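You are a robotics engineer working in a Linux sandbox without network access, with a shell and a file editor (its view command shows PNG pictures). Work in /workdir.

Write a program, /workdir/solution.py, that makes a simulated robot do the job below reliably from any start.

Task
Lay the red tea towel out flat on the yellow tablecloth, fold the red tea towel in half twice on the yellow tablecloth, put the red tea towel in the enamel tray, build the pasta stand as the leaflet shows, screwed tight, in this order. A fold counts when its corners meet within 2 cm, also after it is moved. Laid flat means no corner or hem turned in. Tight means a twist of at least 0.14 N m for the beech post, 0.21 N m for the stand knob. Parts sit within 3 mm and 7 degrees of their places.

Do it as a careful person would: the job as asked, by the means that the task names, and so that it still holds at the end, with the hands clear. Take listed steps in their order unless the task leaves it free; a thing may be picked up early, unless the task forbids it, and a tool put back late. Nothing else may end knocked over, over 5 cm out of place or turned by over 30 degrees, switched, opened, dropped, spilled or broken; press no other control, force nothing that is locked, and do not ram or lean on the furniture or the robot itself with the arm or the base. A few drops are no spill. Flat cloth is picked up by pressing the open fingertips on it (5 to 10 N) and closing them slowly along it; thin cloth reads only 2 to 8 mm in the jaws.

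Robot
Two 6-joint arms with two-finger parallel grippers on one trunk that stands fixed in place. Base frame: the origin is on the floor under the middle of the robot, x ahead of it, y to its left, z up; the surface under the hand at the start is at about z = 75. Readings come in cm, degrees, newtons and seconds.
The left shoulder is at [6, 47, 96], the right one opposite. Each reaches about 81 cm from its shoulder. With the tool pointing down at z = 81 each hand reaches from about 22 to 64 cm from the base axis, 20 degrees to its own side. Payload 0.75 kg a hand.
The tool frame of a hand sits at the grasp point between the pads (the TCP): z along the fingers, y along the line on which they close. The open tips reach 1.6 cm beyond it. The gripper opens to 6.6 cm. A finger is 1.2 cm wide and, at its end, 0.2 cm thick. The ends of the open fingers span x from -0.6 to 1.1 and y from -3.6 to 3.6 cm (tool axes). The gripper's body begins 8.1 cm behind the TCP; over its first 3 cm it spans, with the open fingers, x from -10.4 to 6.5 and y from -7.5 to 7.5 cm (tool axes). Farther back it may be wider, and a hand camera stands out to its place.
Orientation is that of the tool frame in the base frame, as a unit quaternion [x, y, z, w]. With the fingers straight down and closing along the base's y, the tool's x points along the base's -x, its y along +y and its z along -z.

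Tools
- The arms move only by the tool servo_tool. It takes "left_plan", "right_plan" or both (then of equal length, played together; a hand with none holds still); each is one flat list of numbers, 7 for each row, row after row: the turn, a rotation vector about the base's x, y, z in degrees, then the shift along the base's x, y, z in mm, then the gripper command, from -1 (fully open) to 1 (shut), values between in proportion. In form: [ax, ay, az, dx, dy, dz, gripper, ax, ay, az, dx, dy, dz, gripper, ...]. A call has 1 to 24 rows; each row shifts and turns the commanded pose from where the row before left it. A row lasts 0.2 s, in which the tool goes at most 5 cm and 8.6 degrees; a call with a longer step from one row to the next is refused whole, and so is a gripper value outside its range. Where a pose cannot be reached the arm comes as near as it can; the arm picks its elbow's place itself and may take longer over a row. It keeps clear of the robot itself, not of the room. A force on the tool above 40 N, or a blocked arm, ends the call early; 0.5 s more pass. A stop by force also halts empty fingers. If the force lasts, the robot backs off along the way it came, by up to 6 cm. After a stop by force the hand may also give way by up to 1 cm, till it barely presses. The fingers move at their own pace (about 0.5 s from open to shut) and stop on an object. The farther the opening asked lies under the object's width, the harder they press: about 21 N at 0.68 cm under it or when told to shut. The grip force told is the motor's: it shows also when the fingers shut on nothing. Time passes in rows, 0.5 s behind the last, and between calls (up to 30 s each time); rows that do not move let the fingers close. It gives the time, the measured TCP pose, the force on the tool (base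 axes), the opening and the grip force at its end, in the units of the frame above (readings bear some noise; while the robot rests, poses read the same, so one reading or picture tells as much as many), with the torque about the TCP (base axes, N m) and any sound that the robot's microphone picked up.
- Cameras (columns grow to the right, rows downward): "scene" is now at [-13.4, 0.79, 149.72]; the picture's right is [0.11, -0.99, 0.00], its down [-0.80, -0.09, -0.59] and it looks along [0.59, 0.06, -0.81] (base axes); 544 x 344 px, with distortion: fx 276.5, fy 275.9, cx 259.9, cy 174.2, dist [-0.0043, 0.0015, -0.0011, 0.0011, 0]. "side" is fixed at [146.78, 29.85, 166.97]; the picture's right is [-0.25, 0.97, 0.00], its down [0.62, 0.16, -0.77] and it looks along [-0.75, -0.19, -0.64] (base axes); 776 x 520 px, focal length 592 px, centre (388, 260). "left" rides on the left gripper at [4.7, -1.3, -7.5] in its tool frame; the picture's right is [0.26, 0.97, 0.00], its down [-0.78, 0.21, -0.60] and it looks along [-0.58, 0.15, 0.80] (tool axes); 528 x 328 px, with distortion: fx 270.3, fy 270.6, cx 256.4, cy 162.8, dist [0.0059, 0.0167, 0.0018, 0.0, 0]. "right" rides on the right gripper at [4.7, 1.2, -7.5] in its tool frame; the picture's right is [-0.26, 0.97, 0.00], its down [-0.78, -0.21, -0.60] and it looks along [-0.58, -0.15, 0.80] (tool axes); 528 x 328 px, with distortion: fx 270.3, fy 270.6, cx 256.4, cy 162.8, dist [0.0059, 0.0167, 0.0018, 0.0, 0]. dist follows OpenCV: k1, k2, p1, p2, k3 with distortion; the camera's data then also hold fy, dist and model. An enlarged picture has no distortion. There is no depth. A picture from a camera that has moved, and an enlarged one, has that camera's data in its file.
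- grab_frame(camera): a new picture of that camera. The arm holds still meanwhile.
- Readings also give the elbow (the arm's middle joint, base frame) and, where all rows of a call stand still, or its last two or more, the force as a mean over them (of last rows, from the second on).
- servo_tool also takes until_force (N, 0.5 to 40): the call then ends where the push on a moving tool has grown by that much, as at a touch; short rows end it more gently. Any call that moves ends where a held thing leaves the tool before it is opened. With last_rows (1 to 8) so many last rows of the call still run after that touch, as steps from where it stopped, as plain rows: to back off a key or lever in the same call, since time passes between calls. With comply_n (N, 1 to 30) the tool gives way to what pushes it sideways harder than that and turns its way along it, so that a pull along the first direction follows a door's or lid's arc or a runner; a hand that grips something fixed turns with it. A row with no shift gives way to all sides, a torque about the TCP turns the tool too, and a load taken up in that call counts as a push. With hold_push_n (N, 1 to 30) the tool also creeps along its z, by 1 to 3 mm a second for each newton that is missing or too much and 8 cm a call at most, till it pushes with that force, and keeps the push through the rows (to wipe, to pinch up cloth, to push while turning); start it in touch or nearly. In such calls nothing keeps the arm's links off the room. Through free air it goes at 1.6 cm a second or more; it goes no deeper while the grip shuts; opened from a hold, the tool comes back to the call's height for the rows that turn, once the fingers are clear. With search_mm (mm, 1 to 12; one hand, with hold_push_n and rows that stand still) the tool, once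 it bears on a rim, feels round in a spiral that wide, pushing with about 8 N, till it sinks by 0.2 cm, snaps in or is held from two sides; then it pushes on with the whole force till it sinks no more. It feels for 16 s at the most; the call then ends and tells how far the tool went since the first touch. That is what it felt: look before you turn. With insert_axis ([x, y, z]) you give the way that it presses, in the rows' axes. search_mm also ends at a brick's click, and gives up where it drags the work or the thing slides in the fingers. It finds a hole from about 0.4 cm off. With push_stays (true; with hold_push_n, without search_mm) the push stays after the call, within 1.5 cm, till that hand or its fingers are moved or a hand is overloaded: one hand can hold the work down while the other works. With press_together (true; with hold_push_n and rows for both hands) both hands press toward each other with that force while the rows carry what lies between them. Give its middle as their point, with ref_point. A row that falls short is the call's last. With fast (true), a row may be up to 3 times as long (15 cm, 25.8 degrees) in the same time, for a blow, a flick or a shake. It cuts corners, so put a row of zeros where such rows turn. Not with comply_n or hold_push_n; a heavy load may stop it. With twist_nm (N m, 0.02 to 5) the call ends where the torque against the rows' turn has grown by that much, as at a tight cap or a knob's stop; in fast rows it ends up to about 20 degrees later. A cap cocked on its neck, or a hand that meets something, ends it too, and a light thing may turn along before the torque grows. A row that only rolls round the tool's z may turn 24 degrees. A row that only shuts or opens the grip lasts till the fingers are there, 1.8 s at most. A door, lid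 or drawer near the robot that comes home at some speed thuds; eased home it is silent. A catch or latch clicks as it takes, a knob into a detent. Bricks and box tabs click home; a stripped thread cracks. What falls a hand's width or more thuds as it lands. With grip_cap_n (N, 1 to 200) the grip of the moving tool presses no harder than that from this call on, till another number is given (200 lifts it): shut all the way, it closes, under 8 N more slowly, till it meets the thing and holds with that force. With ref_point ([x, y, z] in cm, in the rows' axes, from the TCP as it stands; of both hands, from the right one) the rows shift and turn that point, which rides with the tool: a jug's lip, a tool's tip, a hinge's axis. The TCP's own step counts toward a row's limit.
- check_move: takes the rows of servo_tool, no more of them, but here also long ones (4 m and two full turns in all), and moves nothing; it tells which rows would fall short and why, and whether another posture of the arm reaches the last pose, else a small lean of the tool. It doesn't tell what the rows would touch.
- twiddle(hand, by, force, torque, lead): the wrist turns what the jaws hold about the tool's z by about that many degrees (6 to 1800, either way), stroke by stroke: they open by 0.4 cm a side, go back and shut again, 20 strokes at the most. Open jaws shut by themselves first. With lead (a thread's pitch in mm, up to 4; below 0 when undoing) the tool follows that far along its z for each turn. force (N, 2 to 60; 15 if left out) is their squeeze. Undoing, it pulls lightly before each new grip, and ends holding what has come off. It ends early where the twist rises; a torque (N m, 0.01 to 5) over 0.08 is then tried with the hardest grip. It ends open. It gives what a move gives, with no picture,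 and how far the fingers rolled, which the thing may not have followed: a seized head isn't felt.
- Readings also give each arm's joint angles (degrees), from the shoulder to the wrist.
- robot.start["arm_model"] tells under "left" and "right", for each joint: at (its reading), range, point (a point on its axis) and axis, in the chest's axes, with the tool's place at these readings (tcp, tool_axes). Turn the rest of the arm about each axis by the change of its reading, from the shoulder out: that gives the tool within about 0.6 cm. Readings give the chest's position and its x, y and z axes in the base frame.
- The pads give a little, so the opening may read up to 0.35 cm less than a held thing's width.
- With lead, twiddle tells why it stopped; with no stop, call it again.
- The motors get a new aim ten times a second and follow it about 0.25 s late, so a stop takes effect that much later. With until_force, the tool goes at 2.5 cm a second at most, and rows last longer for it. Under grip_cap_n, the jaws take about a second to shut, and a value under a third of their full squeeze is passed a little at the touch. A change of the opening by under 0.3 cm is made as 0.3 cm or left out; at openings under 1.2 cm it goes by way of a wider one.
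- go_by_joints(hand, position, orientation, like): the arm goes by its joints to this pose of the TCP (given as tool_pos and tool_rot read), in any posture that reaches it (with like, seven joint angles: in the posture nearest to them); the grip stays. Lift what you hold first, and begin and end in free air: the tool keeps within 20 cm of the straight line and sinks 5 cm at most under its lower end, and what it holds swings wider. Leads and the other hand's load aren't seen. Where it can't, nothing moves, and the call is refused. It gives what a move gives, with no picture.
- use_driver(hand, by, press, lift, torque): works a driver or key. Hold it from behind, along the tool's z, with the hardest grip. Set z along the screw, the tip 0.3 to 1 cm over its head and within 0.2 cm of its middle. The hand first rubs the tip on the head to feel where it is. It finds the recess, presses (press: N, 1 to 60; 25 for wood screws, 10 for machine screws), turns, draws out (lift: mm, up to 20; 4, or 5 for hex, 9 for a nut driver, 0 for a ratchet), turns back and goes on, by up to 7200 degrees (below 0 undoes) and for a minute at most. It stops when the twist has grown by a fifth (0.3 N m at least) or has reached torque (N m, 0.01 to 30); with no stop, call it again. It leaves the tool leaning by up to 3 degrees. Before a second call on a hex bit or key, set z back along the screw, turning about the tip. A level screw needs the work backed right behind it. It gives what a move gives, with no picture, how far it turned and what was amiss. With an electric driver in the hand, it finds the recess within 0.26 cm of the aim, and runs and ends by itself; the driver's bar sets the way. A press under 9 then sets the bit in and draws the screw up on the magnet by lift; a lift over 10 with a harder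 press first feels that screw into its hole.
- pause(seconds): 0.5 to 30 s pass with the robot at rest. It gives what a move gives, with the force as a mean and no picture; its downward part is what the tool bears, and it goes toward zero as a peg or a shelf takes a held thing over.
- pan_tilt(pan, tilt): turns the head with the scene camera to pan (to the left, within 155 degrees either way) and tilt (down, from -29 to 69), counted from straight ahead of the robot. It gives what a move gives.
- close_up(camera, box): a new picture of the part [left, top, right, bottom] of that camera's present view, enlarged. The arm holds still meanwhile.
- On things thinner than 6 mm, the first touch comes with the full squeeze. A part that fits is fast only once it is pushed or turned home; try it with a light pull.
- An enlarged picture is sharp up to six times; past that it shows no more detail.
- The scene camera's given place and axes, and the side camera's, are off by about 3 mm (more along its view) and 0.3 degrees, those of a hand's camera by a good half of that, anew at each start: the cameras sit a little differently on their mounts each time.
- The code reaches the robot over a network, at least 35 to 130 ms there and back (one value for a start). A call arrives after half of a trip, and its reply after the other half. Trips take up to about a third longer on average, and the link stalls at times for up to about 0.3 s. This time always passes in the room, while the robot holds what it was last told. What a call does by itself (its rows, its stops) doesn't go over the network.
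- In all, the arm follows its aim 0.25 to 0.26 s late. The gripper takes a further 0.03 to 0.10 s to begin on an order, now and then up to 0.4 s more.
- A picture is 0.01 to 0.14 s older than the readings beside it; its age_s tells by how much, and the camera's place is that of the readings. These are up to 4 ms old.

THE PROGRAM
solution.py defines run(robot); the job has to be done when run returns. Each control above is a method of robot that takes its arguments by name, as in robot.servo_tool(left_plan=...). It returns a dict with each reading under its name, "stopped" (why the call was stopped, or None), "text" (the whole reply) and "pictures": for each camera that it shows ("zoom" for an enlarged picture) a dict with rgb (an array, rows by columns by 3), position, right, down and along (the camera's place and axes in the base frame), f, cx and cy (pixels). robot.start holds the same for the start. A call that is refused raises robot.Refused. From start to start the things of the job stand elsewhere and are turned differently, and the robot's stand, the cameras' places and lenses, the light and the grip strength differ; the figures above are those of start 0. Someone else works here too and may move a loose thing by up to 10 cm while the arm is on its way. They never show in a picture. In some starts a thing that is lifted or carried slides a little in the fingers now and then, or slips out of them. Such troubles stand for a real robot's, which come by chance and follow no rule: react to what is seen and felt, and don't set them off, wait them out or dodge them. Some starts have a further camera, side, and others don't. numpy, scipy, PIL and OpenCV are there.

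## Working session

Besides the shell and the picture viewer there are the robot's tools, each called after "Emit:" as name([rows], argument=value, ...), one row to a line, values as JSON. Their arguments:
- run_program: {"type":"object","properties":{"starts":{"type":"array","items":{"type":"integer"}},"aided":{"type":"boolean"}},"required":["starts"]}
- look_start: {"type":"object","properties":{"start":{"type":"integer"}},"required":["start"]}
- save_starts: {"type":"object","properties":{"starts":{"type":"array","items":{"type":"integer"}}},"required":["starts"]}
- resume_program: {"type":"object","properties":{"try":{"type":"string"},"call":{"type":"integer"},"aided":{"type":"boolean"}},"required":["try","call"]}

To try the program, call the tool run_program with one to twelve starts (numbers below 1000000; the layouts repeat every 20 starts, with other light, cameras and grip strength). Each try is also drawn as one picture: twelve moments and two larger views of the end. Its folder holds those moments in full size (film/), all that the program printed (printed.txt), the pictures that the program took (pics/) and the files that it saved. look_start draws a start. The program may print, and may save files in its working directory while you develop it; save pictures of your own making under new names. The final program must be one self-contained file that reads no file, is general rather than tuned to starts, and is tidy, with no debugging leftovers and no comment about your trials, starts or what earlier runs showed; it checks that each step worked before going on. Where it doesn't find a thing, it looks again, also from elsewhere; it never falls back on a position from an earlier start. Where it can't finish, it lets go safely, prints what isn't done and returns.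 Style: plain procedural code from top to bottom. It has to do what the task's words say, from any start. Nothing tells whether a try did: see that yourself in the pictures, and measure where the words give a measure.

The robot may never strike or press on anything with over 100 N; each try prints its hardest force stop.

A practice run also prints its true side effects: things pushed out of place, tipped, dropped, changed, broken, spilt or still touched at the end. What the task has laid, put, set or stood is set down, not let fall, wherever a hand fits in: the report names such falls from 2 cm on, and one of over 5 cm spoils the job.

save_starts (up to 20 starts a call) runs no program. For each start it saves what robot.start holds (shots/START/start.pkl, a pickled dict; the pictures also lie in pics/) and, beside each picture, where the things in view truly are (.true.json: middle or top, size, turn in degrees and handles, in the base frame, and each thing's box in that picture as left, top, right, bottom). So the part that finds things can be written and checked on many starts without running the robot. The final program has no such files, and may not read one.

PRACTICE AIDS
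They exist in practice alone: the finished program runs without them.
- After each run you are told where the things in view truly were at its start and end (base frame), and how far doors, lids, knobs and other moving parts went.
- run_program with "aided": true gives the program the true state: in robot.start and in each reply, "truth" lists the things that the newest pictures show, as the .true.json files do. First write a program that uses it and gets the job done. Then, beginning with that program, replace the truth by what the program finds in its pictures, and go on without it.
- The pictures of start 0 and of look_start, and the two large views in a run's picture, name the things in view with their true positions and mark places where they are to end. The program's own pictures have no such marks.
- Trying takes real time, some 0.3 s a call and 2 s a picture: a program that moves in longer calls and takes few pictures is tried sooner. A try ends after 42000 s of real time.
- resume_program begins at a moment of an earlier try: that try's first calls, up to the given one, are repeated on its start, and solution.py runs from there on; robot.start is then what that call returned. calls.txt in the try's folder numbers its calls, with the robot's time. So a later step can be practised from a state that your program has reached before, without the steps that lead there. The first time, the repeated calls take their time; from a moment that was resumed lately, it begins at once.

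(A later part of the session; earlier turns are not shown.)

View /workdir/tmp/m.png

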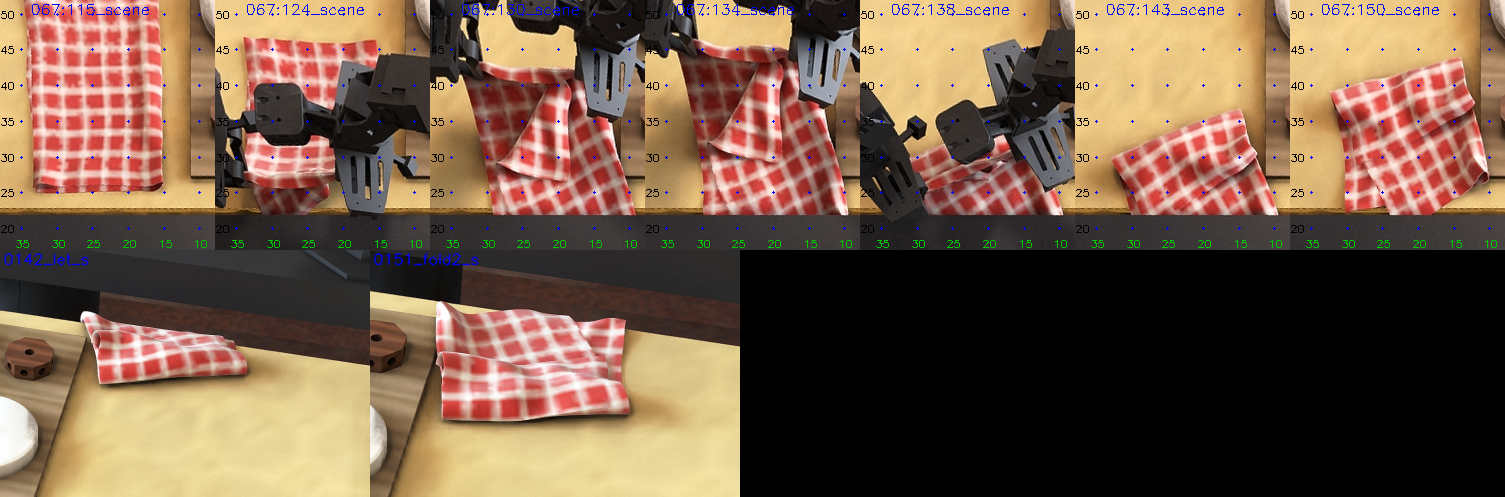

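```bash
cd /workdir && cat src/towel.py
```

```text
# ---------------------------------------------------------------- handling the towel

FINGERTIP = vec(0.35, 0, TIP)
HELD = 3.9  # how much of the cloth a gathered edge takes up
DRAG = 15.0  # the pull on dragged cloth, as the length of cloth that weighs as much
SPARE = 1.25  # how much cloth the bends at the crease and at the fingertips take up
SQUEEZE = 8  # N; a harder grip snags the cloth


def fingertips(hand, point, height, yaw):
    """The tool pose with the fingertips at that height over point, closing across yaw; the fingers lean only as far as the reach asks."""
    point = at_height(point, TABLE + height)
    out = bearing(point - shoulder(hand))
    toward = out + wrap(yaw - out, 180) * (height < 1)
    for lean in range(-int(3 * max(21 - apart(point, shoulder(hand)), 0)) * (1 < height < 15), 84, 2):
        R = rot(lean * heading(toward - 90)) @ tool(yaw)
        if norm(point - R @ (FINGERTIP + 20 * UP) - shoulder(hand)) < REACH - 1 - (height < 1):
            break
    return point - R @ FINGERTIP, R


def tips(hand):
    p, R = pose(hand)
    return p + R @ FINGERTIP


def hover(goals, opening):
    """Brings the fingertips to just above the cloth, {hand: the pose 0.7 cm over it}."""
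    goals = {hand: (p - 0.7 * at_height(R[:, 2], 0), R) for hand, (p, R) in goals.items()}
    travel({hand: (p + 4 * UP, R) for hand, (p, R) in goals.items()}, TABLE + 8, opening=opening)
    reach(goals, 0.5, 2.0)


def bear(plans, push, **options):
    """Plays rows, {hand: rows}, while the fingertips keep up a push on the cloth."""
    stopped = call("servo_tool", **{hand + "_plan": rows for hand, rows in plans.items()}, hold_push_n=push, insert_axis=[0, 0, -1], **options)["stopped"]
    hs('bear')
    for hand in plans:
        pushed(hand, -UP)
    return not stopped


def press(slopes, push):
    """Presses the open fingertips on the cloth, and turns each hand till its closing line has its slope, {hand: degrees}."""
    for k in range(4):
        lines = {hand: pose(hand)[1][:, 1] for hand in slopes}
        turns = {hand: turn_onto(y, unit(at_height(y, 0)) + np.radians(slopes[hand]) * UP) for hand, y in lines.items()}
        if k and all(norm(rotvec(turns[hand])) < 0.4 and S["force"][hand][2] > 0.7 * push for hand in slopes):
            break
        bear({hand: row((ORIGIN, LEVEL), (ORIGIN, turn), S["grip"][hand]) + still([S["grip"][hand]] * (2 if k else 4))
              for hand, turn in turns.items()}, push, push_stays=True)


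def close_along(drifts, push, gentle):
    """Shuts the pressed fingers slowly, those of the gentle hands with less force; each hand goes along by its drift for each cm that they shut."""
    for _ in range(3):
        start = max(S["opening"][hand] for hand in drifts)
        openings = [start, *np.arange(start - 0.55, 1.2, -0.55), 0]
        plans = {hand: [row((ORIGIN, LEVEL), ((a - max(b, 0.6)) * drift, LEVEL), max(b, 1.25 * (hand in gentle))) for a, b in zip(openings, openings[1:])]
                 for hand, drift in drifts.items()}
        if bear({hand: sum(rows, []) + [0.0] * 6 + rows[-1][6:] for hand, rows in plans.items()}, push):
            break
    if gentle:
        bear({hand: still([0] * 3) for hand in gentle}, 1.5, grip_cap_n=SQUEEZE)
    S["grip"].update(dict.fromkeys(drifts, 0))
    return min(S["opening"][hand] for hand in drifts) > 0.08


def gather(edges, layers=1, gentle=(), bite=5.4, gap=0.9):
    """Takes the cloth by its edge, {hand: (point, the way inward)}: one finger pins it, and the other sweeps the edge up to that."""
    goals, slopes = {}, {}
    for hand, (point, inward) in edges.items():
        goals[hand] = fingertips(hand, point + (bite - gap) / 2 * inward, 0.7, bearing(inward) + 90)
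        slopes[hand] = (0.8 * layers - 0.3) * np.sign(goals[hand][1][:, 1] @ inward)
    hover(goals, bite + gap)
    press(slopes, 7)
    return close_along({hand: inward / 2 for hand, (_, inward) in edges.items()}, 7, gentle)


def stroke(path, turn=0.0):
    """The left hand presses its shut fingertips on the towel and slides it along the path, turning with it."""
    yaws = bearing(path[0] - shoulder("left")) + turn * np.linspace(-0.5, 0.5, len(path))
    hover({"left": fingertips("left", path[0], 0.7, yaws[0])}, 0)
    bear({"left": still([0] * 5)}, 4, push_stays=True)
    for point, yaw in [*zip(path[1:], yaws[1:]), (path[-1], yaws[-1])]:
        if apart(point, tips("left")) > 0.7:
            p, R = fingertips("left", point, 0.7, yaw)
            move("left", p + (tips("left")[2] - TABLE - 0.7) * UP, R, 0.9, rest=0, hold_push_n=4, insert_axis=[0, 0, -1], push_stays=True)
            pushed("left", -UP)
            hs('stroked')
    rise(["left"], TABLE + 5, rest=0)
    aside("left")


def let_go(*hands, width=5.0):
    S["grip"].update(dict.fromkeys(hands, width))
    call("servo_tool", **{hand + "_plan": still([width]) for hand in hands}, grip_cap_n=200)


def aside(*hands):
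    """Takes hands just out of the scene camera's view of the towel."""
    spots = dict(left=(vec(25, 13, -3), tool(25)), right=(vec(20, 35, -3), tool(70)))
    travel({hand: (shoulder(hand) + spots[hand][0], spots[hand][1]) for hand in hands}, TABLE + 9, 4.7)


def see_table():
    return look("scene", box_corners((20, 68), (4, 62), (TABLE,)))


def see_towel(z=TABLE + 0.2):
    """The towel's outline, its corners counter-clockwise from the near right one, and the most that is missing of their tips."""
    pic = see_table()
    outline = largest(table_map(pic, z)["towel"])
    need(len(outline) > 100, "the towel is not to be seen")
    corners = places(four_corners(outline))
    corners = np.roll(corners, -np.argmin(corners[:, 0] + corners[:, 1]), 0)
    tw('seen', corners)
    corners, cut = sharp_corners(places(outline), corners)
    return dict(pic=pic, outline=places(outline), corners=corners, cut=cut)


def sides_of(corners):
    return np.linalg.norm(np.roll(corners, -1, 0) - corners, axis=1)


def area_in(outline):
    return cv2.contourArea(outline[:, :2].astype(np.float32))


def move_tray(tray, goal):
    """Slides the tray by its outer wall."""
    (p0, R0), (p1, R1) = ((at_height(c + heading(yaw + 90) * TRAY[1] / 2, TABLE + RIM + 0.2), tool(yaw)) for c, yaw in (tray, goal))
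    travel({"left": (p0 + 4 * UP, R0)}, TABLE + 10, opening=4)
    reach({"left": (p0, R0)}, step=1.5)
    grip("left", 0)
    reach({"left": (p1 + 0.2 * UP, R1)}, step=1.2)
    let_go("left")


def both(steps, step=2.5, exact=False, **options):
    """Both hands carry the towel; each step gives the places of the right and the left fingertips."""
    paths = {hand: [fingertips(hand, pair[k], pair[k][2] - TABLE, bearing(pair[1] - pair[0]) + S["twist"][hand]) for pair in steps]
             for k, hand in enumerate(("right", "left"))}
    need(carry(paths, step, **options), "the towel slipped from a hand")
    for _ in range(2 * exact):
        hs('  exact?')
        paths = {hand: path[-1:] for hand, path in paths.items() if norm(pose(hand)[0] - path[-1][0]) > 0.4}
        need(not paths or carry(paths, 1.0), "the towel slipped from a hand")


def both_tips():
    return np.array([tips("right"), tips("left")])


def raised(pair, x, height):
    """Two places on the table, moved ahead by x and lifted to height; either may differ between the two."""
    return np.c_[pair[:, 0] + x, pair[:, 1], np.zeros(2) + TABLE + height]


def take_edge(corners, inset=1.3, layers=1, gentle=()):
    """Both hands gather the near edge at its ends, the left one that far inside, and lift it."""
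    v = unit(corners[3] - corners[0])
    u = np.cross(v, UP)
    need(gather(dict(right=(corners[0] + 1.3 * v, u), left=(corners[3] - inset * v, u)), layers, gentle), "a hand did not get hold of the towel")
    hs('pinched')
    S["twist"] = {hand: wrap(bearing(pose(hand)[1][:, 1]) - 90 - bearing(tips("left") - tips("right"))) for hand in HANDS}
    back = min(both_tips()[:, 0].min() - S["edge"] - 0.5, 7)
    both([raised(both_tips(), -0.5, 1.5), raised(both_tips(), -back / 2, 4.5), raised(both_tips(), -back, 6)], 1.2, True)


def level_pair(x, y, span):
    return np.array([(x, y, TABLE), (x, y + span, TABLE)])


def spread(most):
    """Moves the left hand away from the right one till that feels the pull of the edge between them; returns the span at which it is just taut."""
    way, slack, pull = unit(at_height(tips("left") - tips("right"), 0)), S["force"]["right"], 0
    while apart(tips("left"), tips("right")) < most and pull < 2:
        need(not shift("left", 1.0 * way)["stopped"] and min(S["opening"].values()) > 0.08, "the towel slipped from a hand")
        pull = max((S["force"]["right"] - slack) @ way, 0)
        hs('spread')
    return apart(tips("left"), tips("right")) - pull / 8 + 0.1


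# ---------------------------------------------------------------- laying flat and folding

FLING = ((10, 0.8, 37.5), (20, 1.6, 37.5), (25, 2, 37.2), (25, 2, 34.5), (22, 2, 27), (18, 2, 20), (13, 2, 14), (9, 2, 9), (5, 1.5, 5.5), (1.5, 1.5, 4), (-2, 1.5, 3.8))
TURN = ((27.4, 28), (33.5, 25.3), (37.3, 21), (37.5, 16))


def make_room():
    """Slides the tray out of the way of the flat towel."""
    pic = see_table()
    S["edge"], S["board"] = free_area(table_map(pic, TABLE))
    S["tray"] = tray = tray_in(pic)
    log(S["edge"], S["board"], tray)
    need(tray, "the tray is not to be seen")
    clear = S["board"] + TOWEL[1] + 11 + TRAY[1] / 2
    if tray[0][1] < clear - 1:
        move_tray(tray, (vec(tray[0][0], clear, TABLE), 0))
        aside("left")


def is_flat(towel):
    short = np.tile(TOWEL, 2) - sides_of(towel["corners"])
    log('flat?', short, towel["cut"], area_in(towel["outline"]) / np.prod(TOWEL))
    return towel["cut"] < 0.9 and short.max() < 1.6 and area_in(towel["outline"]) > 0.94 * np.prod(TOWEL)


def shake_out(corners):
    """Hangs the towel by its near edge and swings it out onto the tablecloth, so that this edge falls over the table's."""
    take_edge(corners, 2.2, gentle=("left",))
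    pair = level_pair(S["edge"] + 3.7, S["board"] + 2.2, apart(*both_tips()))
    both([raised(pair, 8, 14), raised(pair, 8, 28), raised(pair, 0, 37.5)], 3.5)
    pair[1] = pair[0] + vec(-1, spread(TOWEL[1] - 3.2), 0)
    both([raised(pair, 0, 37.5)], 1.5)
    call("pause", seconds=1.0)
    hs('hang'); tw('hang', None, 0)
    both([raised(pair + vec(0, y, 0), x, height) for x, y, height in FLING], 14.5, fast=True)
    let_go(*HANDS)
    aside(*HANDS)
    draw_up(TOWEL[0])


def draw_up(length):
    """Draws the towel by its far edge till its near edge has come up over the table's edge, which turns out hems and corners."""
    corners = see_towel()["corners"]
    u = np.cross(unit(corners[2] - corners[1]), UP)
    short = S["edge"] + 2.5 + length * u[0] - corners[1:3, 0].min()
    stroke(corners[1:3].mean(0) - 1.5 * u + np.outer((0, np.clip(short, 2, 12)), heading(0)))


def inside_corner(corners, k):
    return corners[k] + 2 * (unit(corners[k - 1] - corners[k]) + unit(corners[k - 3] - corners[k]))


def bring_near():
    """Slides the towel till both hands can take its near edge, and returns what is seen of it then."""
    for _ in range(4):
        towel = see_towel()
        corners = towel["corners"]
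        spot = vec(S["edge"] + 4.5, S["board"] + 3.2, TABLE)
        if apart(corners[0], shoulder("right")) < apart(spot, shoulder("right")) + 3 and corners[0, 0] > S["edge"] + 1.3 and corners[0, 1] > S["board"] + 1.5:
            return towel
        stroke(inside_corner(corners, 0) + np.array([ORIGIN, spot - corners[0]]), -np.clip(bearing(corners[1] - corners[0]), -35, 35))
    raise Failed("the towel is not where both hands reach it")


def lay_flat():
    for _ in range(5):
        towel = bring_near()
        if is_flat(towel):
            return towel
        shake_out(towel["corners"])
    raise Failed("the towel does not lie flat")


def sag(height):
    """How much longer dragged cloth is than the level way to the hand that holds it at that height."""
    return np.sqrt(height ** 2 + 2 * DRAG * height) - DRAG * np.arccosh(1 + height / DRAG)


def trailing(length):
    """How much cloth trails from each hand, as far as its end is to be seen."""
    outline, held = places(largest(table_map(see_table())["towel"])), both_tips()
    v = unit(at_height(held[1] - held[0], 0))
    ahead, aside = (outline - held.mean(0)) @ np.cross(v, UP), (outline - held.mean(0)) @ v
    hang = vec(*(ahead[abs(aside - side * apart(*held) / 3) < 1.5].max(initial=0) for side in (-1, 1))) + sag(held[:, 2] - TABLE)
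    hs('taken'); tw('taken'); log('hang', hang)
    return np.where(abs(length - hang - HELD) < 2, hang, length - HELD)


def hang_up(corners, length, layers):
    """Hangs the towel by its near edge; returns the places on the table's edge for the two hands, and about how much cloth hangs from each."""
    inset = 0.6 + 0.7 * layers
    take_edge(corners, inset, layers)
    hang = trailing(length)
    pair = level_pair(S["edge"] - 0.5, S["board"] + 3.6, apart(corners[0], corners[3]) - inset - 1.2 - 0.3 * layers)
    both([raised(pair, 6, 0.45 * hang), raised(pair, 6, 0.75 * hang), raised(pair, 3, hang + 3)], 3)
    hs('hang'); tw('hang', None, 0)
    return pair, hang


def overhang(pair, hang, pattern):
    """How much of the dragged towel hangs over the table's edge at each side, and from each hand, judged by its pattern."""
    piece = stripes(see_table(), pair + [(1, -1.3, 0), (1, 1.3, 0)], heading(0), 5)
    drawn = both_tips()[:, 0] - pair[:, 0] + sag(both_tips()[:, 2] - TABLE)
    over = place_in(pattern, piece, np.mean(hang - drawn) + 1) - 1
    hs('drawn'); tw('drawn'); log('over', over, 'hang', over + drawn)
    return over, over + drawn


def lay_down(pair, hang, length, pattern):
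    """Lets the towel's end down beside the table and draws it out over that, till as much hangs over as the hands will drop there."""
    both([raised(pair, -2.1, hang + 2.5), raised(pair, -2.1, hang - 9)], 1.5, True)
    height = 0.6 * (hang.mean() - 14)
    run = hang - 7.3 - sag(height)
    both([raised(pair, share * run, np.maximum(np.sqrt(1 - share ** 2) * (hang - 10), height)) for share in (0.25, 0.5, 0.75, 0.9, 1)], 1.5, True)
    over, hang = overhang(pair, hang, pattern)
    wanted = min(length - hang.mean() + SPARE + 1, 0.175 * length, over.min())
    both([both_tips() + np.outer(np.minimum(over - wanted, 5), heading(0))], 1.0, True)
    return overhang(pair, hang, pattern)


def lay_over(pair, top, crease):
    """Comes back over the lower half and lets the edge fall over the table's."""
    way = [(back * top, height * top) for back, height in ((-0.3, 0.75), (0.2, 0.75), (0.5, 0.56), (0.72, 0.4))] + [(top - SPARE, 3.2)]
    both([raised(pair, np.maximum(crease - back, -2.3), height) for back, height in way], 1.5, True)
    hs('over'); see_table(); tw('over')
    let_go(*HANDS, width=3.5)
    rise(HANDS, TABLE + 10, rest=0)
    aside(*HANDS)


def fold(corners, length, layers, pattern):
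    """Folds the towel in half, with the crease at its far side."""
    pair, hang = hang_up(corners, length, layers)
    S['args'] = pair, hang, length, pattern
    checkpoint('hang')
    over, hang = lay_down(pair, hang, length, pattern)
    S['args'] = pair, hang, length, over
    checkpoint('half')
    lay_over(pair, hang - length / 2, length / 2 - over)
    sz('let', vec(30, 25, 75), 16); checkpoint('let')
    draw_up(length / 2)


def turn_round(corners):
    """Drags the once folded towel round by the left end of its crease, till its right side faces the robot."""
    stroke([inside_corner(corners, 2), *(vec(S["edge"] + x, S["board"] + y, TABLE) for x, y in TURN)], -60)


def patterns_of(towel):
    """The pattern of the flat towel from the edges on that hang over the table's edge in the first and in the second fold."""
    c = towel["corners"]
    return (stripes(towel["pic"], c[1:3], unit(c[0] + c[3] - c[1] - c[2]), 20),
            stripes(towel["pic"], (c[2:].mean(0), c[2]), unit(c[0] + c[1] - c[2] - c[3]), 20))
```

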